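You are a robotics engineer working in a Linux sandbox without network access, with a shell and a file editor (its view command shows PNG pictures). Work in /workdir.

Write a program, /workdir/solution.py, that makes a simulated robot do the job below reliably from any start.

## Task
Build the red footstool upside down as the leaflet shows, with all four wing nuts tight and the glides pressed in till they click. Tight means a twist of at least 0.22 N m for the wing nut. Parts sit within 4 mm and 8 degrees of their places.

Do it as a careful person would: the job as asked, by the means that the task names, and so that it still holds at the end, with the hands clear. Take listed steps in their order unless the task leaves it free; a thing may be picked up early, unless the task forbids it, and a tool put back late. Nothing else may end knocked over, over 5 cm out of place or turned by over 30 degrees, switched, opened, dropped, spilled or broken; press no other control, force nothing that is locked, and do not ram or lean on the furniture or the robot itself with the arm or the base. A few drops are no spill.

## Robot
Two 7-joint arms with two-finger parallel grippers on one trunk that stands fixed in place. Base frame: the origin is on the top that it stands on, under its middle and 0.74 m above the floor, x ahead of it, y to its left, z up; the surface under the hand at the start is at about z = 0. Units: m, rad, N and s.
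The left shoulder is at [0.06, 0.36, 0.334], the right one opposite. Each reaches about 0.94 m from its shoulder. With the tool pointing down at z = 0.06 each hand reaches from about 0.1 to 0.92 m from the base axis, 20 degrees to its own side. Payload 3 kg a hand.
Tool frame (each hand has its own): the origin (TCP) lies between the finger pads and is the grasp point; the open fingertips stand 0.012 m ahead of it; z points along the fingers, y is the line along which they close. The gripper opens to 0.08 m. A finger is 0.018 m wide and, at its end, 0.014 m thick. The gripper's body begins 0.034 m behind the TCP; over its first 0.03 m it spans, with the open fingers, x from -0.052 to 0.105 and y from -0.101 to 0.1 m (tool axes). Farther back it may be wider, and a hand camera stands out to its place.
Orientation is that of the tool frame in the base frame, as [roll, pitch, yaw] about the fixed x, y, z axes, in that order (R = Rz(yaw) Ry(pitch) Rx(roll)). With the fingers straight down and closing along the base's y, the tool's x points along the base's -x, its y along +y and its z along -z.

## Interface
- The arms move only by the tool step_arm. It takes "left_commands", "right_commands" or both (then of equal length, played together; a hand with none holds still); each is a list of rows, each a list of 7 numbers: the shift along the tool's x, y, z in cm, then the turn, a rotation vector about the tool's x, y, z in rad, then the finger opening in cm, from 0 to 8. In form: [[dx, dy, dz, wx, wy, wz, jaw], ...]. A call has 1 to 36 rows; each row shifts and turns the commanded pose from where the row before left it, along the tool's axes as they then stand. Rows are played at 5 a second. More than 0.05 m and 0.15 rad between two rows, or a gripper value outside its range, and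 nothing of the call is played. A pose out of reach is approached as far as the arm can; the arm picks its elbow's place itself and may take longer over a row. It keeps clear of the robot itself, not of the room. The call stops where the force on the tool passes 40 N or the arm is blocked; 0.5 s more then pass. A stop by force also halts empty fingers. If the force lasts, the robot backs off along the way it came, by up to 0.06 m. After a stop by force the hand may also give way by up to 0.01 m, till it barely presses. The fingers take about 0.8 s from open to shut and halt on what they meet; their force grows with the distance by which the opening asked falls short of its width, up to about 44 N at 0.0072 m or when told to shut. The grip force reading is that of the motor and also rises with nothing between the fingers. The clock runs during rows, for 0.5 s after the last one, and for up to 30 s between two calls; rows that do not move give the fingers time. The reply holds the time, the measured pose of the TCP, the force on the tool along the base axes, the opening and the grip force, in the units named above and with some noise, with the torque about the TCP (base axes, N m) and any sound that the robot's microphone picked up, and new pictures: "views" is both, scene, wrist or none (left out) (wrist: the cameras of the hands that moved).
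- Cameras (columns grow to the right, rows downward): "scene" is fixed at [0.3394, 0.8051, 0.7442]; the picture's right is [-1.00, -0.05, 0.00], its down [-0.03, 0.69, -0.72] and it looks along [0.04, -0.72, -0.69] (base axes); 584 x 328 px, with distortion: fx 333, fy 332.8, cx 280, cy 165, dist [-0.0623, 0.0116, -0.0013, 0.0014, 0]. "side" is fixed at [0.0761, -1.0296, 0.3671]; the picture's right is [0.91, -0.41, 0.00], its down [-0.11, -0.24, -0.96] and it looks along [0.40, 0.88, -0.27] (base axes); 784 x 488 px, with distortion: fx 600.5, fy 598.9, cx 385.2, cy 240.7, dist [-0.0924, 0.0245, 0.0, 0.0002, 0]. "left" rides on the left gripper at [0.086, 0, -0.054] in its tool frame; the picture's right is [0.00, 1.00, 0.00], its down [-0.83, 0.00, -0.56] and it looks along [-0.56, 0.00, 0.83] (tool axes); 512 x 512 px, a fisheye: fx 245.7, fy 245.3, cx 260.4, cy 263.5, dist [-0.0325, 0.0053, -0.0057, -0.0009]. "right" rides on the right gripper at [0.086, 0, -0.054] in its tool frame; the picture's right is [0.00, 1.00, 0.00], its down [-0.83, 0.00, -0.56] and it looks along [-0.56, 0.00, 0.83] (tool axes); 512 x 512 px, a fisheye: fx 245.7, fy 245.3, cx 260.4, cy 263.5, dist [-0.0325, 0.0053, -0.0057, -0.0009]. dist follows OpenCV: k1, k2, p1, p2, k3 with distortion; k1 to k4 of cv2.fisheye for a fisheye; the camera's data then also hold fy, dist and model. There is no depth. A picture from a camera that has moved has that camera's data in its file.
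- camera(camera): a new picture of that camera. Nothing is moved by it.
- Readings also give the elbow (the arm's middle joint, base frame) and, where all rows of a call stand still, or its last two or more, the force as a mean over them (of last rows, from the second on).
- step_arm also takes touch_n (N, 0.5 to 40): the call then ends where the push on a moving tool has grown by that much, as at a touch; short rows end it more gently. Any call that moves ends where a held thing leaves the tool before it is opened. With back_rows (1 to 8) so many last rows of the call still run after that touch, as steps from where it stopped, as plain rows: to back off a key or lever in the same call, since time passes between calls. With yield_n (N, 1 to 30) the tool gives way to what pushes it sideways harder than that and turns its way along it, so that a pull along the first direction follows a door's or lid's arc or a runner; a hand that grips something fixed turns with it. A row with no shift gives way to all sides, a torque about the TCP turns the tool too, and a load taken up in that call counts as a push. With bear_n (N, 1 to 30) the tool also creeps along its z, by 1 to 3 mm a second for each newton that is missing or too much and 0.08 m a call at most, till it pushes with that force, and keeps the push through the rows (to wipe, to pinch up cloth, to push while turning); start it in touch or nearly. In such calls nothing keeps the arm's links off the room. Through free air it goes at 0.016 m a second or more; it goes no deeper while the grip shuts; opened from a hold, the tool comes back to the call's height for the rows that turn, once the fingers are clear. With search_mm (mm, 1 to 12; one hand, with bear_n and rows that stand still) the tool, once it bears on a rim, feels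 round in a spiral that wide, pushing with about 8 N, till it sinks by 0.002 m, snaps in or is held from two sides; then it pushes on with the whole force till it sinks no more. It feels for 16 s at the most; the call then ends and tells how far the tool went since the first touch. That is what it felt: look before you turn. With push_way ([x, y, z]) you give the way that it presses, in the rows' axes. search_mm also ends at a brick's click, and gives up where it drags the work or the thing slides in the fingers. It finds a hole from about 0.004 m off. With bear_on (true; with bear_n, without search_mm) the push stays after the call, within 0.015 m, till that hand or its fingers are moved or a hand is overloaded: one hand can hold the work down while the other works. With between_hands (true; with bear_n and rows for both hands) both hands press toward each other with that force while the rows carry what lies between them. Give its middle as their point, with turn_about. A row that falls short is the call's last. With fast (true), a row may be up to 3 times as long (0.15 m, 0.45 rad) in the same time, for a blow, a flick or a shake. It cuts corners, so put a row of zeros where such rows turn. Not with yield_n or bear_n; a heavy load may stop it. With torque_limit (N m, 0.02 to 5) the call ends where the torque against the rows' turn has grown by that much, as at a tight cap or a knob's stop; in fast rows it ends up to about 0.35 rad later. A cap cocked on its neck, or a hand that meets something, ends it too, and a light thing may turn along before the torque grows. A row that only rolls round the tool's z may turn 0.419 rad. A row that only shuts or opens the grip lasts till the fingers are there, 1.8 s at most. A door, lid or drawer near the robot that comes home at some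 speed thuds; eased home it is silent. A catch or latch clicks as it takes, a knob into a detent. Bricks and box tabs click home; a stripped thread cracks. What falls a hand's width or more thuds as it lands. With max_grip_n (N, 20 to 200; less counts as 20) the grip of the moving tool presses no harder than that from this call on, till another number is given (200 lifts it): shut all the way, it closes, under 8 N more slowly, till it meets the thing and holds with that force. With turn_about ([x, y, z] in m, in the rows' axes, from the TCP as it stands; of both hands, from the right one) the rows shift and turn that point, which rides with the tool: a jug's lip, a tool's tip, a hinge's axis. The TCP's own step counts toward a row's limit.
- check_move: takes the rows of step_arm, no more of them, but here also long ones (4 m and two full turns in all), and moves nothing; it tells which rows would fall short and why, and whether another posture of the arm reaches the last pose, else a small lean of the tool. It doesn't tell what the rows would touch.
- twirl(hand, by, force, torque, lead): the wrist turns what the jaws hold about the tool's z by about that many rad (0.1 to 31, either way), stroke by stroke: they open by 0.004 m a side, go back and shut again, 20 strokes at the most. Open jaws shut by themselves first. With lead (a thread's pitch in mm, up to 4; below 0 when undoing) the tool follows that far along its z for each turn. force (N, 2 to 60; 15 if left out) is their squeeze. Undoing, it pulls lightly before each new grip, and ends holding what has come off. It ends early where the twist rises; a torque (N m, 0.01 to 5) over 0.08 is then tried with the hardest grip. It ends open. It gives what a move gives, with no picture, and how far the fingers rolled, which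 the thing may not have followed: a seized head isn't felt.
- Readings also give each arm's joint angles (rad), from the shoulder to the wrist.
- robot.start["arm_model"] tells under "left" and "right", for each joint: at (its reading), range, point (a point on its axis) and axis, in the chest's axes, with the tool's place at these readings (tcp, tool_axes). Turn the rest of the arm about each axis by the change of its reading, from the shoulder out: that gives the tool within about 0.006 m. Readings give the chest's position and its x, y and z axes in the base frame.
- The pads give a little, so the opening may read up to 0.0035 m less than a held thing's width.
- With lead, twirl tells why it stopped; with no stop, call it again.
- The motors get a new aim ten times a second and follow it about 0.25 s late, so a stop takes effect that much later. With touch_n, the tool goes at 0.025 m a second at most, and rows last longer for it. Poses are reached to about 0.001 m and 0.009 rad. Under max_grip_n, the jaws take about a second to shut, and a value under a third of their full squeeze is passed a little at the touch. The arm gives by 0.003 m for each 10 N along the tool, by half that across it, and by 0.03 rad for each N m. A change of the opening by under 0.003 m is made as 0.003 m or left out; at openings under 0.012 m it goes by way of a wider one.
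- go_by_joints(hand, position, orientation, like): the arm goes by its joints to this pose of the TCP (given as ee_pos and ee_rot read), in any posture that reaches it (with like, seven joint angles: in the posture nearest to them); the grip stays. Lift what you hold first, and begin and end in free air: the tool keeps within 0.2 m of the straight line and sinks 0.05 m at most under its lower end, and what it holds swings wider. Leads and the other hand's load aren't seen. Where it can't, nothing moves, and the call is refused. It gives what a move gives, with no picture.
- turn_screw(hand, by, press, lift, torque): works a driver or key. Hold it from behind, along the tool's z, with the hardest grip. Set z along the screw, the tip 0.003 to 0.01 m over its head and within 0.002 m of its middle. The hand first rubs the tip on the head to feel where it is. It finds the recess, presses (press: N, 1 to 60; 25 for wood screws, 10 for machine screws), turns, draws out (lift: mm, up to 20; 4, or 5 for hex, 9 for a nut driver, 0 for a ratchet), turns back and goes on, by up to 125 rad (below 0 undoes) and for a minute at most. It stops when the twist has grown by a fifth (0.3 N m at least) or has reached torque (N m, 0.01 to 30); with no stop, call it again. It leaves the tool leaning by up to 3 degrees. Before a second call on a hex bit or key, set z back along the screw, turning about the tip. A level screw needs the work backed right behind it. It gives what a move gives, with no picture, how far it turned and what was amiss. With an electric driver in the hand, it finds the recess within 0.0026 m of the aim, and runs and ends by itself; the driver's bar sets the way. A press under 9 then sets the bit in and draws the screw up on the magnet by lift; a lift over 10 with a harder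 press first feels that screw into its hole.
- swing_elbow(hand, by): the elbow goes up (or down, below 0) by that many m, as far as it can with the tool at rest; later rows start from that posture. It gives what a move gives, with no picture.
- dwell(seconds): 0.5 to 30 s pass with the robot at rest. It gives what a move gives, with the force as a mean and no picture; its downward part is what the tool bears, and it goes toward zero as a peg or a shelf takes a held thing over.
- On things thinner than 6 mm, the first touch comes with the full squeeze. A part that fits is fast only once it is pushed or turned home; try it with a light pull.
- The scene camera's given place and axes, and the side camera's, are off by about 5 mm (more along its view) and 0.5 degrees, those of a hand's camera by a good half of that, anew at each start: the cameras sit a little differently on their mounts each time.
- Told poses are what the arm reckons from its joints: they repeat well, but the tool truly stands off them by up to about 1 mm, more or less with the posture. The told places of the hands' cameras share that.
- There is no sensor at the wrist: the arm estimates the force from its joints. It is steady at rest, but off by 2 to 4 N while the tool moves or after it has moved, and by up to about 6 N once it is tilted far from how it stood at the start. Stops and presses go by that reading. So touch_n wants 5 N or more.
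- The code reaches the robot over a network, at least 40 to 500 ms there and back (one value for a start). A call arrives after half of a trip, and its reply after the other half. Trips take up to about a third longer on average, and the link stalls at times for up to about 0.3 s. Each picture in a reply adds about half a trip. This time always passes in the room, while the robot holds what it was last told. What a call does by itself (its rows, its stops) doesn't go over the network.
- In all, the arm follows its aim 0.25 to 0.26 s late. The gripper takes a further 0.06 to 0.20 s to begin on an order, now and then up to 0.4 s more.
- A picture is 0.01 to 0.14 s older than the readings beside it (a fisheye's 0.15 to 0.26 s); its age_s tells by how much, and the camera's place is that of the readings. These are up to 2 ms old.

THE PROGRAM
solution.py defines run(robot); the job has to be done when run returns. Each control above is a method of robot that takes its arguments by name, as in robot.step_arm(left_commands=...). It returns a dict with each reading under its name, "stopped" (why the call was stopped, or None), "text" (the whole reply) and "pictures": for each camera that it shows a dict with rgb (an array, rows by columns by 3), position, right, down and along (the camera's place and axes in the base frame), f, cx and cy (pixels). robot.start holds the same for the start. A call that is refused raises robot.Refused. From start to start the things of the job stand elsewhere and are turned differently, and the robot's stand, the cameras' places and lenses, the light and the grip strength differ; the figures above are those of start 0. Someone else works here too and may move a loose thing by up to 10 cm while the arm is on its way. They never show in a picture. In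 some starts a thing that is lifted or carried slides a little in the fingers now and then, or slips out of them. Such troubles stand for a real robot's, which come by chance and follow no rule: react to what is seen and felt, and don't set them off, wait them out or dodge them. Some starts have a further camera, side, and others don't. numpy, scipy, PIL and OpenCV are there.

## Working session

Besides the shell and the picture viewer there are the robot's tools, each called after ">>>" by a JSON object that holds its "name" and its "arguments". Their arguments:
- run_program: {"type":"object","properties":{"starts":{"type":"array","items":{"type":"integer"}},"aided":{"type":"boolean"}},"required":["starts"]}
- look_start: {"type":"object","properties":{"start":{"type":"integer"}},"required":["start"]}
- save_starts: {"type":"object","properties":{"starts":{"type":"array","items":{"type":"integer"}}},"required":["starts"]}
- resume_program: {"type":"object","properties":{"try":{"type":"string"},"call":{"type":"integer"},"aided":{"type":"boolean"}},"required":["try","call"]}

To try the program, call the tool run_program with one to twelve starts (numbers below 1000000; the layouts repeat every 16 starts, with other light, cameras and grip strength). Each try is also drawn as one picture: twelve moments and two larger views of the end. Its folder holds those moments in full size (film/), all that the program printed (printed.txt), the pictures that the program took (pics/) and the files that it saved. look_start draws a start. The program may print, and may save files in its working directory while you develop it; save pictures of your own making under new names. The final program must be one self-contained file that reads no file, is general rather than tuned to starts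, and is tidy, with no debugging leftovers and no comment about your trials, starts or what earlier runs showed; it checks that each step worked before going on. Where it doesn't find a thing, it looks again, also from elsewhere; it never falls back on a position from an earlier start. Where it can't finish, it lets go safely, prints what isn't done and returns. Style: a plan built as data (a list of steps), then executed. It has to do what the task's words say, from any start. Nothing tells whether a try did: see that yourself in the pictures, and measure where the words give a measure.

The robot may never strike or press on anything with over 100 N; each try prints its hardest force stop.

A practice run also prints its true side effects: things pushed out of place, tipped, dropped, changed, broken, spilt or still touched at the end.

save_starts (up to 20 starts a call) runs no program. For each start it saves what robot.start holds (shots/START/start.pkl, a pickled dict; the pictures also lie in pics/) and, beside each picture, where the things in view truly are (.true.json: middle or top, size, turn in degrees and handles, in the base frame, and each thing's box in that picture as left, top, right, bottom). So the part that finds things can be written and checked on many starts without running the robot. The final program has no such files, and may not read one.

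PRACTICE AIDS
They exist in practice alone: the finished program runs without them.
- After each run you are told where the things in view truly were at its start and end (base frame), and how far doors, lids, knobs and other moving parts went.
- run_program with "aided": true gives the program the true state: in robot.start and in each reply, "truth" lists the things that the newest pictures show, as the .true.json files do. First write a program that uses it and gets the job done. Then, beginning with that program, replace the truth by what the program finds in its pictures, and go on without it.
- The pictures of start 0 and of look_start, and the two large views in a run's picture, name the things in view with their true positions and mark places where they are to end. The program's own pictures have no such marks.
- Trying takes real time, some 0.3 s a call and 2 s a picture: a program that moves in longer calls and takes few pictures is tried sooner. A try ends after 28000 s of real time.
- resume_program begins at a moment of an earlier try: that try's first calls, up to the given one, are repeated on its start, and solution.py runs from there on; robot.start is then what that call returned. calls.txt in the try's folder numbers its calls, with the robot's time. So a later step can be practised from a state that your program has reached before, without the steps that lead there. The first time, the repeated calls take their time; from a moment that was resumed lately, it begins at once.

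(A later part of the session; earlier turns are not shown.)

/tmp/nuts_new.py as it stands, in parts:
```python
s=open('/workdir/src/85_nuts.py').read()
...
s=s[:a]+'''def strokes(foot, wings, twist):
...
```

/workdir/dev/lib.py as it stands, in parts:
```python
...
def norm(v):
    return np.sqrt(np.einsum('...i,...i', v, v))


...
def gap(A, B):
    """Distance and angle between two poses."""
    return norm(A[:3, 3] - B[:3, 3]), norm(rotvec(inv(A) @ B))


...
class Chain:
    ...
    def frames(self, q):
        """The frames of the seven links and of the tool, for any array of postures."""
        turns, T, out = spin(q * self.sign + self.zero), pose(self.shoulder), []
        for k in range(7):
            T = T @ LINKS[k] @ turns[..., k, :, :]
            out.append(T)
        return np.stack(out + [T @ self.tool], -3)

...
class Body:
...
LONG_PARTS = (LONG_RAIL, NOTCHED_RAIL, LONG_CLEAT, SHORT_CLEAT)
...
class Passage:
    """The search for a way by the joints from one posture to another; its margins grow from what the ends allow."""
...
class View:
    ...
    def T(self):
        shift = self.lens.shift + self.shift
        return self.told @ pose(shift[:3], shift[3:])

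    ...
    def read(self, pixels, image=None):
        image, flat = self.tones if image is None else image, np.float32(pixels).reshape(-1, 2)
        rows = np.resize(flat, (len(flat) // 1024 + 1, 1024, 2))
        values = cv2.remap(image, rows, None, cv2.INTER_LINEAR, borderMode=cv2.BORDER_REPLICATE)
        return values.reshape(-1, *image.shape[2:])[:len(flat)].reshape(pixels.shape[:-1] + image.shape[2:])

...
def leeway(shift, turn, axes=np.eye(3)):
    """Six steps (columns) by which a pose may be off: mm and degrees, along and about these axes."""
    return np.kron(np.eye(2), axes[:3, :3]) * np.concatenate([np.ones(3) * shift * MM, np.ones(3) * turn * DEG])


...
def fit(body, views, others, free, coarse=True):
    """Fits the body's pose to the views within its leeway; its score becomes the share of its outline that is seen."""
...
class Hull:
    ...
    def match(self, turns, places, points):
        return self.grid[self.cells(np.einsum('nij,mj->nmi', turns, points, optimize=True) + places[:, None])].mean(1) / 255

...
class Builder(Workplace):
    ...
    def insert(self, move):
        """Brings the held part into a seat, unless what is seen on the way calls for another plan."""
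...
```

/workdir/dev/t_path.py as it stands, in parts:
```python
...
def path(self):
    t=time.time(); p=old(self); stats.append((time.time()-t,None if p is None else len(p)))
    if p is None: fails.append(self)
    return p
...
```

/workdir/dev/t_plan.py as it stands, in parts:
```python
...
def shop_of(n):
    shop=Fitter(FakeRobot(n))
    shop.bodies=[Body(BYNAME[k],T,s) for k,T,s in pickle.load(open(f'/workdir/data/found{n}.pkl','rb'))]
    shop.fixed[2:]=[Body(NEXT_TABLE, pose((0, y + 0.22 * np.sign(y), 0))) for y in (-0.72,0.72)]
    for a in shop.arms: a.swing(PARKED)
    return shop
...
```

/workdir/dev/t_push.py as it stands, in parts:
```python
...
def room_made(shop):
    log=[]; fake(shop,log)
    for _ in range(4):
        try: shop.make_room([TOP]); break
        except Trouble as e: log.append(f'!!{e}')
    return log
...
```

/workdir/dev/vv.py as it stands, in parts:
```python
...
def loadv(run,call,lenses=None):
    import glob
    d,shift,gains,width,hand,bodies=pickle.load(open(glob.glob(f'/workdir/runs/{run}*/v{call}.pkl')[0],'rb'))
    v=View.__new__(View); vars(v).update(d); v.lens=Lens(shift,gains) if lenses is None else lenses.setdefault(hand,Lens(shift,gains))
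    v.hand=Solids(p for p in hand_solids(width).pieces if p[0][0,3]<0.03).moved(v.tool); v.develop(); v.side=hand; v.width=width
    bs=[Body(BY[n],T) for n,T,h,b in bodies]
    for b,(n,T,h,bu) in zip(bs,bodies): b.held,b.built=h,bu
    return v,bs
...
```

```bash
cd /workdir; cat src/85_nuts.py; cat dev/harness.py; cat dev/t_plan.py | head -60
```

```text
# ---------------------------------------------------------------- work with an empty hand: the wing nuts and the glides

TIGHT = 0.37       # N m as the arm reckons it, well above what is asked for
CLUTCH = 27        # N; jaws that shut on the wings with this force stall at about AMPLE
AMPLE = 0.48       # N m at which a stroke ends
STIFFNESS = 0.008  # N m for each degree that a nut turns once it bears
# Ways to take the wings, above the hub or on it: the tool's height (mm) and pitch, and how far the wings lag behind
# the jaws when these are shut and may lag when they are open (degrees).
BITES = [(25, 0, 0, 54), (18, 0, 27, 54), (19, 10, 25, 51), (19, -10, 25, 51), (20, 20, 23, 45), (21, 30, 21, 39)]


class Chore(NamedTuple):
    """A way to work on a part that has been set in: its cost, the fingers' opening, and the tool's poses."""
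    cost: float
    opening: float
    poses: list


def orbit(centre, yaw, pitch):
    """Twelve tool poses that take the shut fingertips clockwise round an upright axis, while the hand sways above them."""
    level, out = hand_down(centre, yaw), []
    for way in apply(turned(Z, 15 * DEG), ring(12)):
        aside = np.sign(way) * (0.009, 0.014, 0) + 0.0098 * way
        out.append(level @ pose(aside, np.cross(Z, aside) / 0.16) @ turned(Y, pitch) @ pose(-0.012 * Z))
    return out


def cranks(foot):
    return [Chore(abs(pitch) / 30, 0, orbit(foot + Z * (0.011 + abs(pitch) * 1e-4), yaw * DEG, pitch * DEG))
            for yaw in range(0, 360, 6) for pitch in (0, 10, 20, -15)]


def strokes(foot, wings, twist):
    """Turns of the hand that drive the wings on from this twist: the jaws shut on them from ahead, and then sweep on."""
    out = []
    for (height, pitch, lag, most), ahead, half, sweep in itertools.product(BITES, range(6, 79, 3), (0, 180), (0, 12, 24, 36)):
        by_tips = ahead > most
        shut = 0 if by_tips else ahead - lag
        if shut + sweep > 4 and twist + shut * STIFFNESS < AMPLE + 0.2 and not (by_tips and pitch):
            poses = [hand_down(foot + Z * height * MM, wings + (half - ahead - k) * DEG, pitch * DEG) for k in range(0, sweep + 1, 12)]
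            short = max(0, AMPLE + 0.05 - twist - (shut + sweep) * STIFFNESS)
            cost = abs(pitch) / 60 + ramp(np.abs(ahead - 30), 15, 30) + 7 * short + by_tips * (2 + ahead / 40)
            out.append(Chore(cost, 0.042, poses))
    return out


def presses(head):
    """Poses in which the lowest edge of the shut fingertips lies on a point."""
    return [Chore(abs(pitch) / 25, 0, [hand_down(head, yaw * DEG, pitch * DEG) @ at(7 * np.sign(pitch), 0, -12)])
            for yaw in range(0, 360, 15) for pitch in (0, 15, -15, 30, -30, 45)]


class Fitter(Builder):
    """Tightens and presses home what has been set in."""

    def prepare(self, chores, seat):
        """Picks a cheap chore on the part in a seat that a hand has room for, and brings that hand above its first pose."""
        rooms, best, touched = {arm: self.room(arm) for arm in self.arms}, (np.inf,), [self.built[seat]]
        low = [b for b in self.bodies if b.shape is not LEG] + touched
        for chore in sorted(chores, key=lambda c: c.cost):
            if chore.cost + 0.3 > best[0]:
                break
            solids, first, room = hand_solids(chore.opening), chore.poses[0], rooms[self.active]
            if any(room.around_tool(T, solids, touched) < 0.003 for T in chore.poses[::-1]):
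                continue
            from_legs = min(room.around_tool(T, solids, low) for T in chore.poses)
            cost = chore.cost + 3 * max(0, 1 - from_legs / 0.012) ** 2 + room.shaft(first, seat.high, solids, touched)
            for arm, room in rooms.items() if cost < best[0] else ():
                strain, q = room.posture(first, seat.high, solids, arm.q)
                total = cost + strain + 0.4 * (arm is not self.active) + sum(np.less(gap(first, T), (0.05, 0.3)).all() for T in self.mishaps)
                if total < best[0] and room.along(q, [raised(first, seat.high / 2)] + chore.poses, solids) > 0.002:
                    best = total, arm, chore, q
        if len(best) == 1:
            raise NoRoom(f'no hand has room at the {seat.shape.name}')
        _, arm, chore, q = best
        arm.fingers(chore.opening)
        self.travel(arm, q)
        return arm, chore

    def foot(self, seat):
        """Where a wing nut stands once it is tight."""
        return apply(self.target(seat), Z * (CAUGHT + CLEAT_FOOT + CLEAT_RISE - LOW_STUD) * MM)

    def see_nut(self, seat, views):
        """Fits how far a wing nut is on its stud, and how its wings stand."""
        nut = self.built[seat]
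        others, T = [b for b in self.things if b is not nut], self.target(seat)
        T = raised(T, np.clip(nut.T[2, 3], self.foot(seat)[2], T[2, 3]) - T[2, 3])
        seen = max((fit(Body(NUT, T @ turned(Z, a * DEG)), views, others, leeway((0.6, 0.6, 2), (0.5, 0.5, 8)))
                    for a in range(0, 180, 20)), key=lambda b: b.score)
        nut.T, nut.score = seen.T, seen.score

    def close_in(self, arm, seat, poses, foot):
        """Comes down close over poses that were planned for a nut's foot, and gives them for where that is now."""
        views = [self.look(arm)]
        self.see_base(seat, views[0])
        arm.reach(raised(pose(self.foot(seat) - foot) @ poses[0], arm.aim[2, 3] - poses[0][2, 3]))
        arm.feel(raised(pose(self.foot(seat) - foot) @ poses[0], 0.04))
        views.append(self.look(arm))
        self.see_base(seat, views[1])
        self.see_nut(seat, views)
        return [pose(self.foot(seat) - foot) @ T for T in poses]

    def draw_back(self, arm, seat):
        """Withdraws from a wing nut, and looks at it on the way."""
        arm.reach(raised(arm.aim, 0.055), 0.05)
        views = [self.look(arm)]
        arm.rise()
        views.append(self.look(arm))
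        self.see_top(views)
        self.see_nut(seat, views)

    def spin_down(self, seat):
        """Spins a wing nut down its stud with the fingertips, till it stalls twice at one place."""
        foot = self.foot(seat)
        arm, chore = self.prepare(cranks(foot), seat)
        poses = self.close_in(arm, seat, chore.poses, foot)
        ways = unit(np.array([apply(T, 0.012 * Z) for T in poses]) - self.foot(seat))
        k, stalls = np.abs(ways @ self.built[seat].T[:3, 0]).argmin(), 0
        arm.feel(raised(poses[k], 0.03))
        arm.feel(poses[k])
        for _ in range(10):
            stopped = arm.play([poses[(k + j) % 12] for j in range(1, 5 if stalls else 37)], touch_n=10)['stopped']
            k, stalls = np.argmin([gap(T, arm.aim)[0] for T in poses]) - bool(stopped), stalls + 1 if stopped else 0
            if stopped:
                arm.move(poses[k], 0.03)
            if stalls == 2:
                self.built[seat].T[2, 3] = self.foot(seat)[2]
                return self.draw_back(arm, seat)
        raise Trouble('the wing nut does not come down')

    @staticmethod
    def twist(arm, T, count):
        """The torque about the upright at this pose, as the mean of so many readings."""
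        return np.mean([arm.play([T] * 3)[arm.hand + '_ft_torque'][2] for _ in range(count)])

    def stroke(self, seat, before):
        """Turns a wing nut on by its wings, till it is tight or there is no more room; gives the twist that it took."""
        foot = self.foot(seat)
        arm, chore = self.prepare(strokes(foot, yaw_of(self.built[seat].T), before), seat)
        poses = self.close_in(arm, seat, chore.poses, foot)
        wings = yaw_of(self.built[seat].T)
        arm.feel(poses[0])
        idle, force, twists = self.twist(arm, poses[0], 2), arm.force, [0]
        arm.fingers(0, CLUTCH)
        for T in poses[:1] + [between(A, B, s) for A, B in zip(poses, poses[1:]) for s in (1 / 3, 2 / 3, 1)]:
            twists.append(self.twist(arm, T, 1) - idle)
            if np.mean(twists[-2:]) > AMPLE or norm((arm.force - force)[:2]) > 9:
                break
            if (0.0055 if T[2, 3] > foot[2] + 0.023 else 0.016) < arm.width < 0.022 and twists[-1] > 0.2:  # the jaws stall
                arm.play([T] * 3, max_grip_n=CLUTCH * np.clip(AMPLE / twists[-1], 1, 1.5))
                break
        loaded = self.twist(arm, T, 4)
        arm.fingers(chore.opening)
        twist = loaded - self.twist(arm, T, 4)
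        self.draw_back(arm, seat)
        if wrap(wings - yaw_of(self.built[seat].T) - 60 * DEG, np.pi) < -57 * DEG:
            self.mishaps.append(poses[0])
        return twist

    def tighten(self, seats):
        seat, twist = seats[0], 0
        for attempt in range(9):
            if attempt % 3 == 0 and twist < 0.1:
                self.spin_down(seat)
            twist = self.stroke(seat, max(twist, 0.05))
            if twist > TIGHT:
                return seat
        raise Trouble('the wing nut does not get tight')

    def press(self, seats):
        """Presses a glide home with the shut fingertips, unless it has clicked already."""
        seat = seats[0]
        if seat not in self.clicked:
            head = apply(self.target(seat), Z * GLIDE_TOP * MM)
            arm, chore = self.prepare(presses(head), seat)
            self.see_base(seat, self.look(arm))
            goal, clicks = pose(apply(self.target(seat), Z * GLIDE_TOP * MM) - head) @ chore.poses[0], arm.clicks
            arm.feel(raised(goal, 0.01))
            arm.move(raised(goal, -0.016), 0.006, touch_n=30)
            arm.rise()
            if arm.clicks == clicks:
                raise Trouble('the glide did not click')
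        return seat


# ======== dev harness
import pickle, time, io, traceback
np.set_printoptions(precision=2, suppress=True, linewidth=200)
LOGF = open('log.txt', 'w', buffering=1)
def SAY(*a): print(*a, file=LOGF)
def NOTE(what, body, before, axes=None):
    s = strayed(body, before); R = (before if axes is None else axes)[:3, :3]
    SAY(f'  {what} {body.shape.name} score {body.score:.2f} at', body.T[:3, 3] / MM, f'yaw {yaw_of(body.T) / DEG:.1f} tilt {np.arccos(body.T[2, 2].clip(-1, 1)) / DEG:.1f} moved', s[:3] @ R / MM, s[3:] @ R / DEG)
LIMIT, MAX_TROUBLES, TROUBLES = 2700, 9, [0]
class Abort(Exception): pass
class Spy:
    def __init__(s, robot, calls=0): s.r, s.start, s.Refused, s.calls, s.last = robot, robot.start, robot.Refused, calls, robot.start
    @staticmethod
    def peak(): import resource; return resource.getrusage(resource.RUSAGE_SELF).ru_maxrss // 1024
    def __getattr__(s, name):
        def call(**k):
            s.calls += 1
            if s.last.get('time', 0) > LIMIT or TROUBLES[0] > MAX_TROUBLES: raise Abort('dev cap')
            hand = k.get('hand') or ('left' if 'left_commands' in k else 'right')
            opts = {a: (len(b) if a.endswith('commands') else b) for a, b in k.items() if a not in ('position', 'orientation', 'like', 'hand') and b != 'none' and b != 200}
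            try: r = getattr(s.r, name)(**k)
            except s.r.Refused as e:
                SAY(f'#{s.calls} {name} REFUSED', e, np.array(s.last[hand + '_joint angles']), np.array(k.get('like', 0))); raise
            if hand + '_ee_pos' in r:
                s.last = r
                if 'like' in k and np.abs(np.array(r[hand + '_joint angles']) - k['like'])[[1, 3, 5]].max() > 0.08: SAY('  OTHER POSTURE', np.array(r[hand + '_joint angles']), np.array(k['like']))
                extra = [l for l in r['text'].split('\n') if l and not l.startswith(('time', 'left_', 'right_', 'chest', 'left joints allow', 'right joints allow', 'stopped'))]
                SAY(f'#{s.calls} t{r["time"]:.1f} {hand[0]} {name[:7]}', ' '.join(f'{a[:5]}={b}' for a, b in opts.items()), 'p', np.array(r[hand + '_ee_pos']) / MM, 'F', np.array(r[hand + '_contact_force']).round(1), 'M', np.array(r[hand + '_ft_torque']),
                    f'w{r[hand + "_gripper_width"] / MM:.1f} g{r[hand + "_grip_force"]}', (r['stopped'] or '').split('; the commanded')[0].replace('the force on the tool changed by as much as was asked', 'TOUCH'), ' | '.join(extra)[:400])
            return r
        return call
SHAPES = {k: v for k, v in globals().items() if isinstance(v, Shape)}
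SHAPES.update({f'{k}{i}': s for k, v in list(globals().items()) if k.endswith('_SEATS') for i, s in enumerate(v)})
def save(shop, name, extra=None):
    ids = {id(v): k for k, v in SHAPES.items()}; spy = shop.arms[0].robot
    class P(pickle.Pickler):
        def persistent_id(s, o):
            if o is spy: return 'robot'
            if isinstance(o, type) and o.__module__ == Body.__module__: return 'class ' + o.__name__
            return ids.get(id(o))
    with open(f'{name}.pkl', 'wb') as f: P(f).dump((spy.calls, shop, extra))
    SAY(f'== saved {name} at call {spy.calls}, cpu {time.process_time():.0f} t{spy.last.get("time", 0):.0f} mem {Spy.peak()}')
def restore(robot, path):
    spy = Spy(robot)
    class U(pickle.Unpickler):
        def persistent_load(s, k): return spy if k == 'robot' else globals()[k[6:]] if k.startswith('class ') else SHAPES[k]
    spy.calls, shop, extra = U(open(path, 'rb')).load()
    for arm in shop.arms:
        if arm.hand + '_ee_pos' in robot.start: arm.note(robot.start)
        vars(arm).setdefault('trail', []); arm.chain.centres = BALL_CENTRE * np.where(BALL_LINK[:, None] % 2, (1, 1, arm.chain.sign[0]), (1, arm.chain.sign[0], 1))
    return shop, extra
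_look = Workplace.look
def look_and_keep(self, arm, *a, **k):
    view = _look(self, arm, *a, **k); view.call = arm.robot.calls
    tones, view.tones = view.tones, None
    keep = copy.copy(view); keep.lens = copy.deepcopy(view.lens); view.tones = tones
    pickle.dump(({k: v for k, v in vars(keep).items() if k not in ('lens', 'hand')}, keep.lens.shift, keep.lens.gains, arm.width, arm.hand, [(b.shape.name, b.T, b is arm.held, b in self.built.values()) for b in self.bodies]), open(f'v{view.call}.pkl', 'wb'))
    return view
Workplace.look = look_and_keep
def wrap_method(cls, name, fn):
    old = getattr(cls, name)
    setattr(cls, name, lambda self, *a, **k: fn(old, self, *a, **k))
def _refit(old, self, body, views, *lee):
    seen = old(self, body, views, *lee)
    NOTE('held' if body is self.active.held else 'refit', seen, body.T, self.active.T if body is self.active.held else None); return seen
wrap_method(Workplace, 'refit', _refit)
def describe(m):
    g, s = m.grasp.T, m.goal.site
    return f"{m.arm.hand[0]}{m.cost:.1f} x{g[0,3]*1000:.0f} z{g[2,3]*1000:.0f} p{np.degrees(np.arctan2(g[2,0],-g[2,2])):.0f} w{m.grasp.width*1000:.0f}" + (f' d{s.drop*1000:.0f}' if s.drop else '') + (' from ' + str((m.start.site.T[:3, 3] / MM).round()) if m.start else ' held') + ('' if s.seat else f' SPOT tilt{np.degrees(np.arccos(s.T[2,2].clip(-1,1))):.0f}') + ' to ' + str((s.T[:3, 3] / MM).round())
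def _choose(old, self, seats):
    t = time.process_time(); m = old(self, seats); SAY(f'-- choose {seats[0].shape.name}: {m and describe(m)} ({time.process_time() - t:.1f}s)'); return m
wrap_method(Builder, 'choose', _choose)
def _prepare(old, self, chores, seat):
    t = time.process_time(); arm, c = old(self, chores, seat); T = inv(self.top.T) @ c.poses[0]
    SAY(f'-- prepare {arm.hand[0]}{c.cost:.1f} y{np.degrees(np.arctan2(-T[1,1],T[0,1])):.0f} p{np.degrees(np.arcsin(T[2,0])):.0f} n{len(c.poses)} z{c.poses[0][2,3] * 1000:.0f} ({time.process_time() - t:.1f}s)'); return arm, c
wrap_method(Fitter, 'prepare', _prepare)
def _best(old, self, goals, spots):
    t = time.process_time(); m = old(self, goals, spots)
    if not goals[0].seat: SAY(f'-- {"rake" if goals[0].slide is not None else "aside"} {self.shape.name}: {m and describe(m)} ({time.process_time() - t:.1f}s)', *((m.goal.site.slide / MM, 'result', m.goal.site.result[:3, 3] / MM) if m and goals[0].slide is not None else ()))
    return m
wrap_method(Planner, 'best', _best)
def _loosen(old, self, part): SAY('-- loosen', part.shape.name, part.middle / MM); return old(self, part)
wrap_method(Builder, 'loosen', _loosen)
def _see_nut(old, self, seat, views):
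    before = self.built[seat].T
    try: return old(self, seat, views)
    finally: NOTE('nut', self.built[seat], before)
wrap_method(Fitter, 'see_nut', _see_nut)
def _search(old, self, *a, **k):
    known = list(self.bodies); old(self, *a, **k)
    for b in self.bodies:
        if b not in known: NOTE('found', b, b.T)
    SAY('  hints', [(h.shape.name, (h.middle / MM).round().tolist(), round(h.score, 2)) for h in self.hints][:6])
wrap_method(Workplace, 'search', _search)
def _review(old, self, place, *a): SAY('-- review', place / MM); return old(self, place, *a)
wrap_method(Workplace, 'review', _review)
_trouble = Trouble.__init__
def _told(self, *a): _trouble(self, *a); TROUBLES[0] += not isinstance(self, NoRoom); SAY('!! TROUBLE', *a, '<', ' '.join(f.name for f in traceback.extract_stack()[-6:-1]))
Trouble.__init__ = _told
def _turn_to_slots(leg, views, others, bias=0.0, old=turn_to_slots):
    before = leg.T; sure = old(leg, views, others, bias); SAY(f'  slots sure {sure:.2f} turned {gap(before, leg.T)[1] / DEG:.0f} bias {bias} at', leg.middle / MM); return sure
turn_to_slots = _turn_to_slots
def dev_run(robot, resume=None, stop=None):
    """resume: checkpoint path; stop: index of the last plan step"""
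    try:
        shop, (first, left) = restore(robot, resume) if resume else (Fitter(Spy(robot)), (0, None))
        for k, step in list(enumerate(PLAN + [LAST_STEP]))[first:None if stop is None else stop + 1]:
            def action(shop, left, k=k, step=step):
                done = getattr(Fitter, step.action.__name__ if step.action.__name__ != '<lambda>' else step.action.name)(shop, left)
                rest = [i for i, t in enumerate(step.targets) if any(t is l for l in left) and t is not done]
                save(shop, f's{k}_{len(step.targets) - len(rest)}', (k, rest) if rest else (k + 1, None)); return done
            targets = [step.targets[i] for i in left] if k == first and left else step.targets
            if not carry_out(shop, Step(step.words, action, targets)) and step.needed:
                print('FAILED', step.words); save(shop, 'failed', (k, None)); carry_out(shop, LAST_STEP); return
        print('DONE', Spy.peak())
    except Abort: print('ABORTED in', step.words); save(shop, 'failed', (k, None))
    except Exception:
        SAY(traceback.format_exc()); print('CRASH', traceback.format_exc()[-600:])
def _see_held(old, self, arm, view, *a, **k):
    before = arm.held.T; r = old(self, arm, view, *a, **k); s = strayed(arm.held, before)
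    if norm(s[:3]) > 0.002 or norm(s[3:]) > 0.035: SAY('  SLID', s[:3] @ arm.T[:3, :3] / MM, s[3:] @ arm.T[:3, :3] / DEG, f'score {arm.held.score:.2f}')
    if not r: SAY('  UNSURE held', f'{arm.held.score:.2f}')
    return r
wrap_method(Builder, 'see_held', _see_held)
def _wiggle(old, self, arm, goal, seat, stage):
    ok = old(self, arm, goal, seat, stage)
    SAY(f'  wiggle {stage / MM:.1f} {ok} ends', apply(inv(self.target(seat)) @ twins(arm.held)[0], np.outer((-1, 1), X * seat.shape.cloud[:, 0].max())).ravel() / MM); return ok
wrap_method(Builder, 'wiggle_in', _wiggle)
def _stroke(old, self, seat, before):
    w = yaw_of(self.built[seat].T); r = old(self, seat, before)
    SAY(f'-- stroke from {before:.2f} to {r:.2f}, wings advanced {wrap(w - yaw_of(self.built[seat].T) - 1, np.pi) / DEG + 57.3:.0f}'); return r
wrap_method(Fitter, 'stroke', _stroke)
def _twist(arm, T, count, old=Fitter.twist):
    r = old(arm, T, count); SAY('  twist', count, f'[{r:.2f} {norm(arm.force[:2]) / 100:.2f}] w{arm.width / MM:.1f}'); return r
Fitter.twist = staticmethod(_twist)
def _see_top(old, self, views):
    before = self.top.T; r = old(self, views); s = strayed(self.top, before)
    SAY(f'  top {r} at', self.top.T[:3, 3] / MM, 'moved', s[:3] / MM, f'{s[5] / DEG:.1f}'); return r
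wrap_method(Workplace, 'see_top', _see_top)
import sys; sys.path.insert(0,'/workdir/dev')
from dv import *
BYNAME={s.name:s for s in STOCK}
class FakeRobot:
    def __init__(s,n): s.start=pickle.load(open(f'/workdir/shots/{n%16}/start.pkl','rb'))
def swing(arm,q,room=None):
    arm.q=q; arm.T=arm.aim=arm.chain.frames(q)[7]; arm.ceiling=arm.T[2,3]; arm.swings=getattr(arm,'swings',0)+1
    if arm.held: arm.held.T=arm.T@arm.in_hand
    return True
def fingers(arm,o): arm.opening=o; arm.width=o
Arm.swing=swing; Arm.fingers=fingers
def shop_of(n):
    shop=Fitter(FakeRobot(n))
    shop.bodies=[Body(BYNAME[k],T,s) for k,T,s in pickle.load(open(f'/workdir/data/found{n}.pkl','rb'))]
    shop.fixed[2:]=[Body(NEXT_TABLE, pose((0, y + 0.22 * np.sign(y), 0))) for y in (-0.72,0.72)]
    for a in shop.arms: a.swing(PARKED)
    return shop
def describe(m):
    g=m.grasp.T; s=m.goal.site
    return f"{m.arm.hand[0]}{m.cost:.1f} x{g[0,3]*1000:.0f} z{g[2,3]*1000:.0f} p{np.degrees(np.arctan2(g[2,0],-g[2,2])):.0f}"+(f' d{s.drop*1000:.0f}' if s.drop else '')+('' if s.seat else f' SPOT tilt{np.degrees(np.arccos(s.T[2,2].clip(-1,1))):.0f} z{s.T[2,3]*1000:.0f}')
def do(shop,m):
    arm,b=m.arm,m.start.site.body; b.T=m.start.site.T
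    arm.fingers(m.grasp.width+SPARE); shop.travel(arm,m.start.posture)
    arm.fingers(m.grasp.width); arm.held,arm.in_hand=b,inv(m.grasp.T); b.T=arm.T@arm.in_hand
    try: shop.travel(arm,m.goal.posture)
    finally:
        arm.held=None; b.T=m.goal.site.T; arm.fingers(m.grasp.width+LET_GO)
        if m.goal.site.seat: shop.built[m.goal.site.seat]=b
def fill(shop,seats,force=True):
    out=[]
    for _ in range(len(seats)+4):
        free=[s for s in seats if s not in shop.built]
        if not free: break
        try:
            m=shop.choose(free); out.append(describe(m)); do(shop,m)
        except Trouble as e:
            loose=shop.loose(seats[0].shape)
            out.append(f'!!{e} {[b.T[:3,3].round(2).tolist() for b in loose]}')
            if free[0] not in shop.built:
                b=loose[0] if loose else Body(seats[0].shape,np.eye(4)); b.T=shop.target(free[0]); shop.built[free[0]]=b
                if not loose: shop.bodies.append(b)
    return out
def chore(shop,chores,seat):
    try:
        arm,c=shop.prepare(chores,seat); T=inv(shop.top.T)@c.poses[0]
        return f'{arm.hand[0]}{c.cost:.1f} y{np.degrees(np.arctan2(-T[1,1],T[0,1])):.0f} p{np.degrees(np.arcsin(T[2,0])):.0f} n{len(c.poses)}'
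    except Trouble as e: return f'!!{e}'
if __name__=='__main__':
  for n in map(int,sys.argv[1:]):
    shop=shop_of(n); print('layout',n)
    for step in PLAN[1:]:
        t=time.time()
        if step.action is Fitter.set_in: out=fill(shop,step.targets)
        elif step.action is Fitter.tighten:
            out=[]
            for s in step.targets:
                foot=shop.foot(s); out.append(chore(shop,cranks(foot),s)); shop.built[s].T[2,3]=foot[2]
                out.append(chore(shop,strokes(foot,shop.rng.uniform(0,3.14),0.1),s))
        else: out=[chore(shop,presses(apply(shop.target(s),Z*GLIDE_TOP*MM)),s) for s in step.targets]
        print(f'  {step.targets[0].shape.name} {time.time()-t:.0f}s:',' | '.join(out),flush=True)
```

```bash
cd /workdir/dev; export OMP_NUM_THREADS=1; cat > /tmp/tp.py <<'EOF'
import sys; sys.path.insert(0,'/workdir/dev')
from t_push import *
old=Passage.search
def search(self):
    t=time.time(); r=old(self)
    if r is None:
        print('FAIL',self.ends.round(2),self.margins.round(4),bool(self.load),f'{time.time()-t:.0f}s',self.chain.frames(self.ends)[:,7,:3,3].round(2),flush=True)
        for care in (0.6,0.3):
            t=time.time(); self.MARGINS=Passage.MARGINS*care; self.GROWTH=Passage.GROWTH*care; r2=old(self); print(care, r2 and len(r2), f'{time.time()-t:.0f}s',flush=True)
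        sys.exit()
    return r
Passage.search=search
print(room_made(shop_of(12)))
EOF
timeout 400 python3 /tmp/tp.py
```

```text
FAIL [[ 1.05 -0.8   0.    0.9   0.    1.6  -0.5 ]
 [ 0.71  0.52  1.27  2.79 -0.69  1.3   0.35]] [[0.04  0.04 ]
 [0.023 0.029]] False 12s [[ 0.06 -0.36  1.06]
 [-0.01 -0.2   0.08]]
0.6 None 14s
0.3 None 17s
```

```bash
cd /workdir; cat src/45_find.py; cat dev/vv.py; cat dev/scores.py
```

```text
# ---------------------------------------------------------------- finding things

class Hull:
    """For each cell of a region, how well it has a colour in all the views that show it."""

    def __init__(self, views, colour, known, region, pitch=0.003, strict=1.2):
        self.low, self.pitch = np.array(region[0]), pitch
        blocks = np.ceil((np.array(region[1]) - self.low) / pitch / 4).astype(int)
        masks, depths = [self.verdicts(v, colour, pitch) for v in views], [v.depths(known) for v in views]

        def poll(cells, judge, leave):
            votes = np.zeros((len(cells), 2))
            for view, mask, depth in zip(views, masks, depths):
                alive = np.flatnonzero(votes[:, 1] < leave)
                points = self.low + cells[alive] * pitch
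                pixels, far = view.project(points), norm(points - view.T[:3, 3])
                column, row = (pixels // 4).astype(int).clip(0, len(depth) - 1).T
                votes[alive] += (far < depth[row, column] + 0.008)[:, None] * judge(view, mask, pixels, far)
            return votes[:, 0] * (votes[:, 1] < leave), votes[:, 1]

        def nearby(view, mask, pixels, far):
            away = cv2.distanceTransform(np.uint8(mask[..., 1] > 0.5), cv2.DIST_L2, 3)
            near = view.read(pixels, away) * far < 3.2 * pitch * view.focus[0]
            return np.stack([near, ~near], 1)

        cells = np.indices(blocks).reshape(3, -1).T * 4
        cells = cells[poll(cells + 1.5, nearby, 1.5)[0] >= min(2, len(views))]
        cells = (cells[:, None] + np.indices((4, 4, 4)).reshape(3, -1).T).reshape(-1, 3)
        hits, misses = poll(cells, lambda view, mask, pixels, far: view.read(pixels, mask), 2.5 / strict)
        value = np.exp(-strict * misses) * ramp(hits, 0.6 if len(views) > 1 else 0, min(1.8, len(views)))
        self.grid = np.zeros(blocks * 4 + 2, np.uint8)
        self.grid[tuple(cells.T + 1)] = value * 255
        self.points = self.low + cells[value > 0.3] * pitch
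        for body in known:
            self.clear(body)

    @staticmethod
    def verdicts(view, colour, pitch):
        """How far each pixel speaks for the colour and how far against it; glare speaks for nothing."""
        like, light = likeness(colour, view.tones), view.tones[..., 0]
        if colour == 'white' and pitch < 0.005:
            like *= ramp(light * 100 / cv2.medianBlur(np.uint8((light * 100).clip(1, 255)), 61), 1.08, 1.2)
        glare = ramp(light, 1.25, 1.4) * (colour in ('wood', 'brass'))
        return np.float32(np.stack([like, (1 - like) * (1 - glare)], -1))

    def cells(self, points):
        cells = ((points - self.low) / self.pitch + 1.5).astype(np.int32)
        return tuple(cells[..., k].clip(0, self.grid.shape[k] - 1) for k in range(3))

    def clear(self, body, margin=0.003):
        near = np.flatnonzero(norm(self.points - body.middle) < body.shape.radius + margin)
        near = near[body.shape.solids.distance(apply(inv(body.T), self.points[near])) < margin]
        self.grid[self.cells(self.points[near])] = 0
        self.points = np.delete(self.points, near, 0)

    def match(self, turns, places, points):
        return self.grid[self.cells(np.einsum('nij,mj->nmi', turns, points, optimize=True) + places[:, None])].mean(1) / 255

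    def propose(self, shape, probes, rests, rng, count=40000):
        """Poses at which the shape fills the hull best, one for each place; rests None allows any turn and height."""
        inside, outside = (p - shape.middle for p in probes)
        if rests is None:
            points, turns = self.points, Rotation.random(count, rng).as_matrix()
        else:
            points, rest = self.points, np.array(rests)[rng.integers(len(rests), size=count)]
            turns = (spin(rng.uniform(0, 2 * np.pi, count)) @ rest)[:, :3, :3]
            heights = rest[:, 2, :3] @ shape.middle + rest[:, 2, 3]
            levels = np.unique((heights + turns[:, 2] @ inside[0]).round(3))
            points = points[np.abs(points[:, 2:] - levels).min(1) < 1.5 * self.pitch]
        if not len(points):
            return []
        places = points[rng.integers(len(points), size=count)] - turns @ inside[0]
        loose = np.ones(6) if rests is None else np.array([1, 1, 0, 0, 0, 1])
        if rests is not None:
            places[:, 2] = heights
        keep = np.argsort(0.5 * self.match(turns, places, outside[:8]) - self.match(turns, places, inside[:12]))[:2500]
        turns, places = turns[keep], places[keep]
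        for spread in (0.006, 0.004, 0.003, 0.002, 0.001, 0):
            worth = self.match(turns, places, inside) - 0.7 * self.match(turns, places, outside)
            order, best = np.argsort(-worth), []
            while len(order) and len(best) < 10:
                near = norm(places[order] - places[order[0]]) < 0.02
                best.append(order[near][:4 if spread else 1])
                order = order[~near]
            best = np.concatenate(best)
            steps = rng.normal(size=(len(best), 30, 6)) * loose * spread * (np.arange(30) > 0)[:, None]
            turns, places, worth = turns[best], places[best], worth[best]
            if spread:
                turns = Rotation.from_rotvec(steps[..., 3:].reshape(-1, 3) / shape.radius).as_matrix() @ np.repeat(turns, 30, 0)
                places = (places[:, None] + steps[..., :3]).reshape(-1, 3)
        return [pose(place, rotvec(turn)) @ pose(-shape.middle) for turn, place in zip(turns[worth > 0.25], places[worth > 0.25])]


def spread_out(points, count):
    """So many of the points, the first near their middle and each next as far from the others as can be."""
    chosen, far = [], -norm(points - points.mean(0))
    for k in range(count):
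        chosen.append(points[far.argmax()])
        far = np.minimum(far if k else np.inf, norm(points - chosen[-1]))
    return np.array(chosen)


def probes_of(shape):
    """Points that have the shape's colour, and points next to them that have not."""
    if shape is TOP:
        return [spread_out(np.array([e.point for e in outline(rectangle(x, y), FELT)]), 50) for x, y in ((283, 213), (255, 184))]
    if shape is LEAFLET:
        rims = [np.array([e.point for e in outline(rectangle(240 + d, 420 + d, 120), 0) if e.point[0] < 0.2]) for d in (-16, 30)]
        return [spread_out(apply(turned(Y, -60 * DEG), rim), 50) for rim in rims]
    if shape is GLIDE:
        return [np.concatenate([ring(count) * r + Z * z for count, r, z in rings]) * MM
                for rings in (((1, 0, 16), (6, 9, 19), (6, 9, 12), (5, 5, 20), (5, 6, 12)), ((12, 17, 16), (6, 9, 30), (6, 9, 2)))]
    inside, outside = shape.cloud - shape.normals * 0.0017, shape.cloud + shape.normals * 0.006
    return spread_out(inside[shape.solids.distance(inside) < -0.001], 50), spread_out(outside[shape.solids.distance(outside) > 0.005], 80)


def resting(shape, axis, angle):
    T = turned(axis, angle * DEG)
    return raised(T, -apply(T, shape.cloud)[:, 2].min())


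UPRIGHT, ROUND = np.eye(4), range(0, 360, 30)
RESTS = {shape: [UPRIGHT] + [resting(shape, X, angle) for angle in angles] for shape, angles in (
    (LONG_RAIL, (90, -90, 180)), (NOTCHED_RAIL, (90, -90, 180)), (LONG_CLEAT, (90, -90)), (SHORT_CLEAT, (90, -90)), (NUT, (85, -85)))}
RESTS[GLIDE] = [UPRIGHT] + [resting(GLIDE, Y, angle) for angle in (50, 90, 180)]
STOCK = {TOP: 1, LEAFLET: 1, PLATE: 1, LEG: 4, LONG_RAIL: 2, BAR: 1, LONG_CLEAT: 1, SHORT_CLEAT: 1, NOTCHED_RAIL: 2, NUT: 4, GLIDE: 4}
PROBES = {shape: probes_of(shape) for shape in STOCK}
ON_TABLE, ANYHOW = leeway((3, 3, 0.1), (0.05, 0.05, 3)), leeway(3, 4)


def laid(shape, rest, place, yaw):
    """The pose of a thing that rests so on the table, with its middle over a place."""
    return pose((*place[:2], 0), Z * yaw * DEG) @ pose(apply(rest, shape.middle) * (-1, -1, 0)) @ rest


def on_table(body):
    """Whether the body lies on the table in one of its usual resting poses."""
    level = twins(body)[0][2]
    return any(np.abs((level - rest[2]) * (1, 1, 1, 10)).max() < 0.012 for rest in RESTS.get(body.shape, [UPRIGHT]))


def twins(body):
    """The poses that show the body just as it is."""
    if body.shape is GLIDE:
        level = body.T @ turned(Z, np.arctan2(-body.T[2, 1], -body.T[2, 0]))
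        return [level @ turned(Z, a * DEG) for a in range(0, 360, 15)]
    if body.shape in (LONG_CLEAT, SHORT_CLEAT):
        return sorted([body.T, body.T @ at(z=CLEAT_TOP) @ turned(X, np.pi)], key=lambda T: -T[2, 2])
    return [body.T]


def overlap(a, b):
    """The share of one body's surface that lies well inside the other."""
    if norm(a.middle - b.middle) > a.shape.radius + b.shape.radius:
        return 0.0
    return max((q.shape.solids.distance(apply(inv(q.T) @ p.T, (p.shape.cloud - 0.002 * p.shape.normals)[::5])) < 0).mean()
               for p, q in ((a, b), (b, a)))


def slot_shades(leg, views, others):
    """For each side of a leg's block, how much darker its middle is than its flanks, and how well that is seen."""
    shades, weights = np.zeros((2, 4))
    points = np.array([(BLOCK / 2 + 0.7, y, z) for y in (0, -12, 12) for z in np.linspace(SLOT_FOOT + 8, BLOCK_TOP - 5, 8)]) * MM
    for k, view in itertools.product(range(4), views):
        T = leg.T @ turned(Z, k * np.pi / 2)
        spots = apply(T, points)
        facing = unit(view.T[:3, 3] - spots[4]) @ T[:3, 0]
        if facing > 0.15:
            seen = view.shows(spots, [b for b in others if b is not leg] + [leg], -3e-4).reshape(3, -1).all(0)
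            light = np.log(view.read(view.project(spots))[:, 0] + 0.05).reshape(3, -1)[:, seen]
            weight = facing * 0.3 / norm(view.T[:3, 3] - spots[4]) / 8
            shades[k] += weight * (light[1:].min(0) - light[0]).clip(-0.2, 0.5).sum()
            weights[k] += weight * seen.sum()
    return shades / np.maximum(weights, 1e-6), weights


def turn_to_slots(leg, views, others, bias=0.0):
    """Turns a leg's model so that its slots lie where the dark stripes are, with a bias to stay; tells how sure that is."""
    shades, weights = slot_shades(leg, views, others)
    evidence = (shades - 0.1).clip(-0.1, 0.1) / 0.1 * weights
    pairs = evidence + np.roll(evidence, -1) + (bias, 0, 0, 0)
    leg.T = leg.T @ turned(Z, pairs.argmax() * np.pi / 2)
    return np.diff(np.sort(pairs))[-1]


def tumbled(body, views, others):
    """The body; or, where a small part on the table matches clearly better in another resting pose, that one."""
    shape = body.shape
    if shape not in (NUT, GLIDE) or body.middle[2] > 0.03 or body.score > 0.6:
        return body
    trials = [fit(Body(shape, laid(shape, rest, body.middle, yaw)), views, others, leeway((3, 3, 0.1), (0.05, 0.05, 10)))
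              for rest in RESTS[shape] for yaw in ((0,) if shape is GLIDE and abs(rest[2, 2]) > 0.99 else ROUND)]
    return max([body] + trials, key=lambda b: b.score + 0.12 * (b is body))


def slid(body, views, others, free):
    """The body; or, where a long part matches poorly there and well farther along its length, that one."""
    if body.shape not in LONG_PARTS or body.score > 0.65:
        return body
    trials = [fit(Body(body.shape, body.T @ at(x)), views, others, free) for x in (-100, -75, -50, -25, 25, 50, 75, 100)]
    return max([body] + trials, key=lambda b: max(b.score + 0.15, 0.5) if b is body else b.score)


def settle(body, views, others, free):
    """Fits a newly found body, also turned over in the ways that leave its bulk the same."""
    fit(body, views, others, free)
    if body.shape is LEG:
        turn_to_slots(body, views, others)
        return fit(body, views, others, free, coarse=False)
    if body.shape in (LONG_RAIL, NOTCHED_RAIL) and free is ANYHOW:
        twin = Body(body.shape, body.T @ at(z=RAIL_TOP) @ turned(X, np.pi))
        return max(body, fit(twin, views, others, free, coarse=False), key=lambda b: b.score)
    return body


def table_ends(views):
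    """The y at which the grey table ends on the right and on the left."""
    ys = np.arange(-0.9, 0.9, 0.01)
    spots = np.stack(np.meshgrid(np.arange(0.05, 0.6, 0.02), ys, [0]), -1).reshape(-1, 3)
    grey, shown = np.zeros((2, len(ys)))
    for view in views:
        seen = view.shows(spots)
        grey += (seen * likeness('grey', view.read(view.project(spots)))).reshape(len(ys), -1).sum(1)
        shown += seen.reshape(len(ys), -1).sum(1)
    beyond = ndimage.median_filter(grey / (shown + 1), 5) < 0.25
    return max(ys[beyond & (ys < -0.4)], default=-0.9), min(ys[beyond & (ys > 0.4)], default=0.9)


def discover(shapes, views, bodies, fixed, region, rng, least):
    """Looks in the views for those things of these shapes that the bodies lack and adds them; gives the doubtful rest."""
    def lacking(shape):
        return STOCK[shape] - sum(b.shape is shape for b in bodies)

    def candidates(shape, rests):
        poses = hull.propose(shape, PROBES[shape], rests, rng)
        poses = [T for T in poses if all(np.greater(gap(T, R), (0.005, 0.15)).any() for R in tried)][:lacking(shape) + 1]
        tried.extend(poses)
        return [settle(Body(shape, T), views, bodies + fixed, ANYHOW if rests is None else ON_TABLE) for T in poses]

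    def admit(body, score):
        if lacking(body.shape) and all(overlap(body, b) < 0.15 for b in bodies):
            (bodies if body.score > score else doubtful).append(body)
        return body in bodies

    doubtful = []
    for colour in dict.fromkeys(shape.colour for shape in shapes):
        kinds = [shape for shape in shapes if shape.colour == colour and lacking(shape)]
        large = TOP in kinds or LEAFLET in kinds
        hull = kinds and Hull(views, colour, bodies + fixed, region, *((0.005, 0.4) if large else ()))
        for upright, shape in itertools.product((True,) if large else (True, False), kinds):
            tried = []
            for _ in range(STOCK[shape] + 1):
                modes = [[UPRIGHT]] if upright else [[rest] for rest in RESTS.get(shape, [UPRIGHT])] + [None]
                found = [body for rests in modes * (lacking(shape) > 0) for body in candidates(shape, rests)]
                for body in sorted(found, key=lambda b: -b.score - 0.06 * on_table(b)):
                    if admit(body, least + 0.15 * (upright and not large)):
                        hull.clear(body)
    ranked, doubtful, chances = sorted(doubtful, key=lambda b: -b.score), [], []
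    for body in ranked:
        rivals = [b for b in chances if b.shape is body.shape]
        if len(rivals) < 3 * lacking(body.shape) and all(overlap(body, b) < 0.15 for b in bodies + rivals):
            chances.append(body)
            admit(tumbled(body, views, bodies + fixed), least)
    return [b for b in doubtful if lacking(b.shape) and all(overlap(b, other) < 0.15 for other in bodies)]
import sys; sys.path.insert(0,'/workdir/dev')
from dv import *
BY={s.name:s for s in vars(lib).values() if isinstance(s,Shape)}
def loadv(run,call,lenses=None):
    import glob
    d,shift,gains,width,hand,bodies=pickle.load(open(glob.glob(f'/workdir/runs/{run}*/v{call}.pkl')[0],'rb'))
    v=View.__new__(View); vars(v).update(d); v.lens=Lens(shift,gains) if lenses is None else lenses.setdefault(hand,Lens(shift,gains))
    v.hand=Solids(p for p in hand_solids(width).pieces if p[0][0,3]<0.03).moved(v.tool); v.develop(); v.side=hand; v.width=width
    bs=[Body(BY[n],T) for n,T,h,b in bodies]
    for b,(n,T,h,bu) in zip(bs,bodies): b.held,b.built=h,bu
    return v,bs
if __name__=='__main__':
    # vv.py run zoom overlay(0/1) calls...   (call or call:x:y:size crop)
    run,zoom,ov=sys.argv[1],float(sys.argv[2]),int(sys.argv[3]); ims=[]
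    for c in sys.argv[4:]:
        c=c.split(':'); v,bs=loadv(run,c[0]); z=zoom if len(c)==1 else zoom*512/int(c[3])
        im=draw(v,bs if ov else [],zoom=z)
        if len(c)>1: x,y,s=(int(float(k)*z) for k in c[1:]); im=im[max(0,y-s//2):y+s//2,max(0,x-s//2):x+s//2]
        cv2.putText(im,c[0],(3,14),0,0.5,(255,255,0)); ims.append(im)
    mont(ims,'/workdir/pics/tmp.png',min(len(ims),3 if len(ims)!=4 else 2))
import sys,re,glob,collections,numpy as np
S=collections.defaultdict(list)
for pat in sys.argv[1:]:
  for f in sorted(glob.glob(f'/workdir/runs/{pat}*/log.txt')):
    L=open(f).read().split('\n'); run=f.split('/')[3].replace('start','')
    for i,l in enumerate(L):
        m=re.match(r'  (held|refit) (.*?) score ([\d.]+) at \[(.*?)\]',l)
        if not m: continue
        sc=float(m[3]); z=float(m[4].split()[2])
        if m[1]=='held':
            m2=re.match(r'  SLID.*score ([\d.]+)',L[i+1]); sc=float(m2[1]) if m2 else sc+0.1
            S['held '+m[2]].append((sc,run,i+1))
        elif z>50 and (L[i+1].startswith('== saved') or 'in its place' in L[i+1]): S['seated '+m[2]].append((sc,run,i+1))
for k,v in sorted(S.items()):
    v.sort(); a=np.array([x[0] for x in v]); print(k,len(v),np.percentile(a,[5,25,50,75]).round(2),' '.join(f'{s:.2f}@{r}:{i}' for s,r,i in v[:6]))
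```

```bash
cd /workdir/dev; export OMP_NUM_THREADS=1; cat > t_seated.py <<'EOF'
import sys,re,glob; sys.path.insert(0,'/workdir/dev')
from vv import *
for pat in sys.argv[1:]:
  for f in sorted(glob.glob(f'/workdir/runs/{pat}*/log.txt')):
    L=open(f).read().split('\n'); run=f.split('/')[3]; out=[]
    for i,l in enumerate(L):
        m=re.match(r'  refit (.*?) score ([\d.]+) at \[(.*?)\]',l)
        if not m or not L[i+1].startswith('== saved') or m[1] in('glide',): continue
        p=np.array(m[3].split(),float)/1000
        if p[2]<0.05: continue
        call=next(re.match(r'#(\d+)',x)[1] for x in L[i::-1] if 'views=wrist' in x)
        v,bs=loadv(run,call); b=min((b for b in bs if b.shape.name==m[1]),key=lambda b:norm(b.T[:3,3]-p))
        others=[o for o in bs if o is not b]
        lee=[leeway((1, 1, 0.2), (0.3, 0.3, 1.5))] + [leeway((2, 2, 10), (4, 4, 2))] * (b.shape in LONG_PARTS)
        tr=[fit(Body(b.shape,b.T),[v],others,fr) for fr in lee]; s=max(enumerate(tr), key=lambda t: t[1].score - 0.08 * t[0])[1]
        d=gap(s.T,b.T); out.append(f'{m[1][:7]} {s.score:.2f}'+(f'/{d[0]*1000:.1f}mm' if d[0]>0.002 else ''))
    print(run,' | '.join(out),flush=True)
EOF
(timeout 500 python3 t_seated.py 034 > /tmp/a.txt 2>&1 & timeout 500 python3 t_seated.py 036 > /tmp/b.txt 2>&1; wait; cat /tmp/a.txt /tmp/b.txt)
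```

```text
034_start32 leg 0.77 | leg 0.74 | leg 0.70 | leg 0.78 | long ra 0.75 | long ra 0.65 | notched 0.60 | notched 0.43 | long cl 0.73 | short c 0.65 | wing nu 0.58 | wing nu 0.64 | wing nu 0.64 | wing nu 0.64 | leg 0.61 | leg 0.56 | leg 0.66 | leg 0.42
034_start34 leg 0.82 | leg 0.83 | leg 0.85 | leg 0.75 | long ra 0.78 | long ra 0.72 | notched 0.59 | notched 0.69 | long cl 0.94 | short c 0.74 | wing nu 0.61 | wing nu 0.58 | wing nu 0.65 | wing nu 0.75 | leg 0.55 | leg 0.68 | leg 0.69 | leg 0.70
034_start36 leg 0.80 | leg 0.79 | leg 0.79 | leg 0.76 | long ra 0.90 | long ra 0.88 | notched 0.74 | notched 0.51 | long cl 0.93 | short c 0.61 | wing nu 0.50 | wing nu 0.62 | wing nu 0.51 | wing nu 0.62 | leg 0.54 | leg 0.65 | leg 0.63 | leg 0.49
034_start37 leg 0.91 | leg 0.85 | leg 0.86 | leg 0.82 | long ra 0.90 | long ra 0.92 | notched 0.75 | notched 0.66 | long cl 0.89 | short c 0.83 | wing nu 0.78 | wing nu 0.74 | wing nu 0.82 | wing nu 0.80 | leg 0.61 | leg 0.76 | leg 0.78 | leg 0.84
034_start39 leg 0.82 | leg 0.87 | leg 0.74 | leg 0.81 | long ra 0.83 | long ra 0.73 | notched 0.64 | notched 0.74 | long cl 0.85
034_start41 leg 0.84 | leg 0.86 | leg 0.88 | leg 0.78 | long ra 0.93 | long ra 0.94 | notched 0.81 | notched 0.67 | long cl 0.81 | short c 0.65 | wing nu 0.67 | wing nu 0.66 | wing nu 0.73 | wing nu 0.77 | leg 0.60 | leg 0.68 | leg 0.68 | leg 0.79
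034_start45 leg 0.85 | leg 0.76 | leg 0.82 | leg 0.81 | long ra 0.82 | long ra 0.88 | notched 0.68 | notched 0.72 | long cl 0.93 | short c 0.79 | wing nu 0.81 | wing nu 0.71 | wing nu 0.77
036_start49 leg 0.66 | leg 0.83 | leg 0.76 | leg 0.65 | long ra 0.85 | long ra 0.87 | notched 0.71 | notched 0.62 | long cl 0.90 | short c 0.80 | wing nu 0.70 | wing nu 0.74 | wing nu 0.73 | wing nu 0.76 | leg 0.63 | leg 0.75 | leg 0.68 | leg 0.75
036_start51 leg 0.93 | leg 0.89 | leg 0.83 | leg 0.79 | long ra 0.95 | long ra 0.94 | notched 0.75 | notched 0.71 | long cl 0.97 | short c 0.78 | wing nu 0.74 | wing nu 0.77 | wing nu 0.74 | wing nu 0.79 | leg 0.55 | leg 0.74 | leg 0.78 | leg 0.57
036_start54 leg 0.86 | leg 0.88 | leg 0.84 | leg 0.87 | long ra 0.95 | long ra 0.83 | notched 0.65 | notched 0.68 | long cl 0.92 | short c 0.76 | wing nu 0.75 | wing nu 0.57 | wing nu 0.72
036_start56 leg 0.76 | leg 0.75 | leg 0.67 | leg 0.80 | long ra 0.91 | long ra 0.88 | notched 0.73 | notched 0.73 | long cl 0.79 | short c 0.74 | wing nu 0.62
036_start60 leg 0.84 | leg 0.76 | leg 0.84 | leg 0.82 | long ra 0.31 | long ra 0.74 | notched 0.65 | notched 0.58 | long cl 0.87
036_start79 
```

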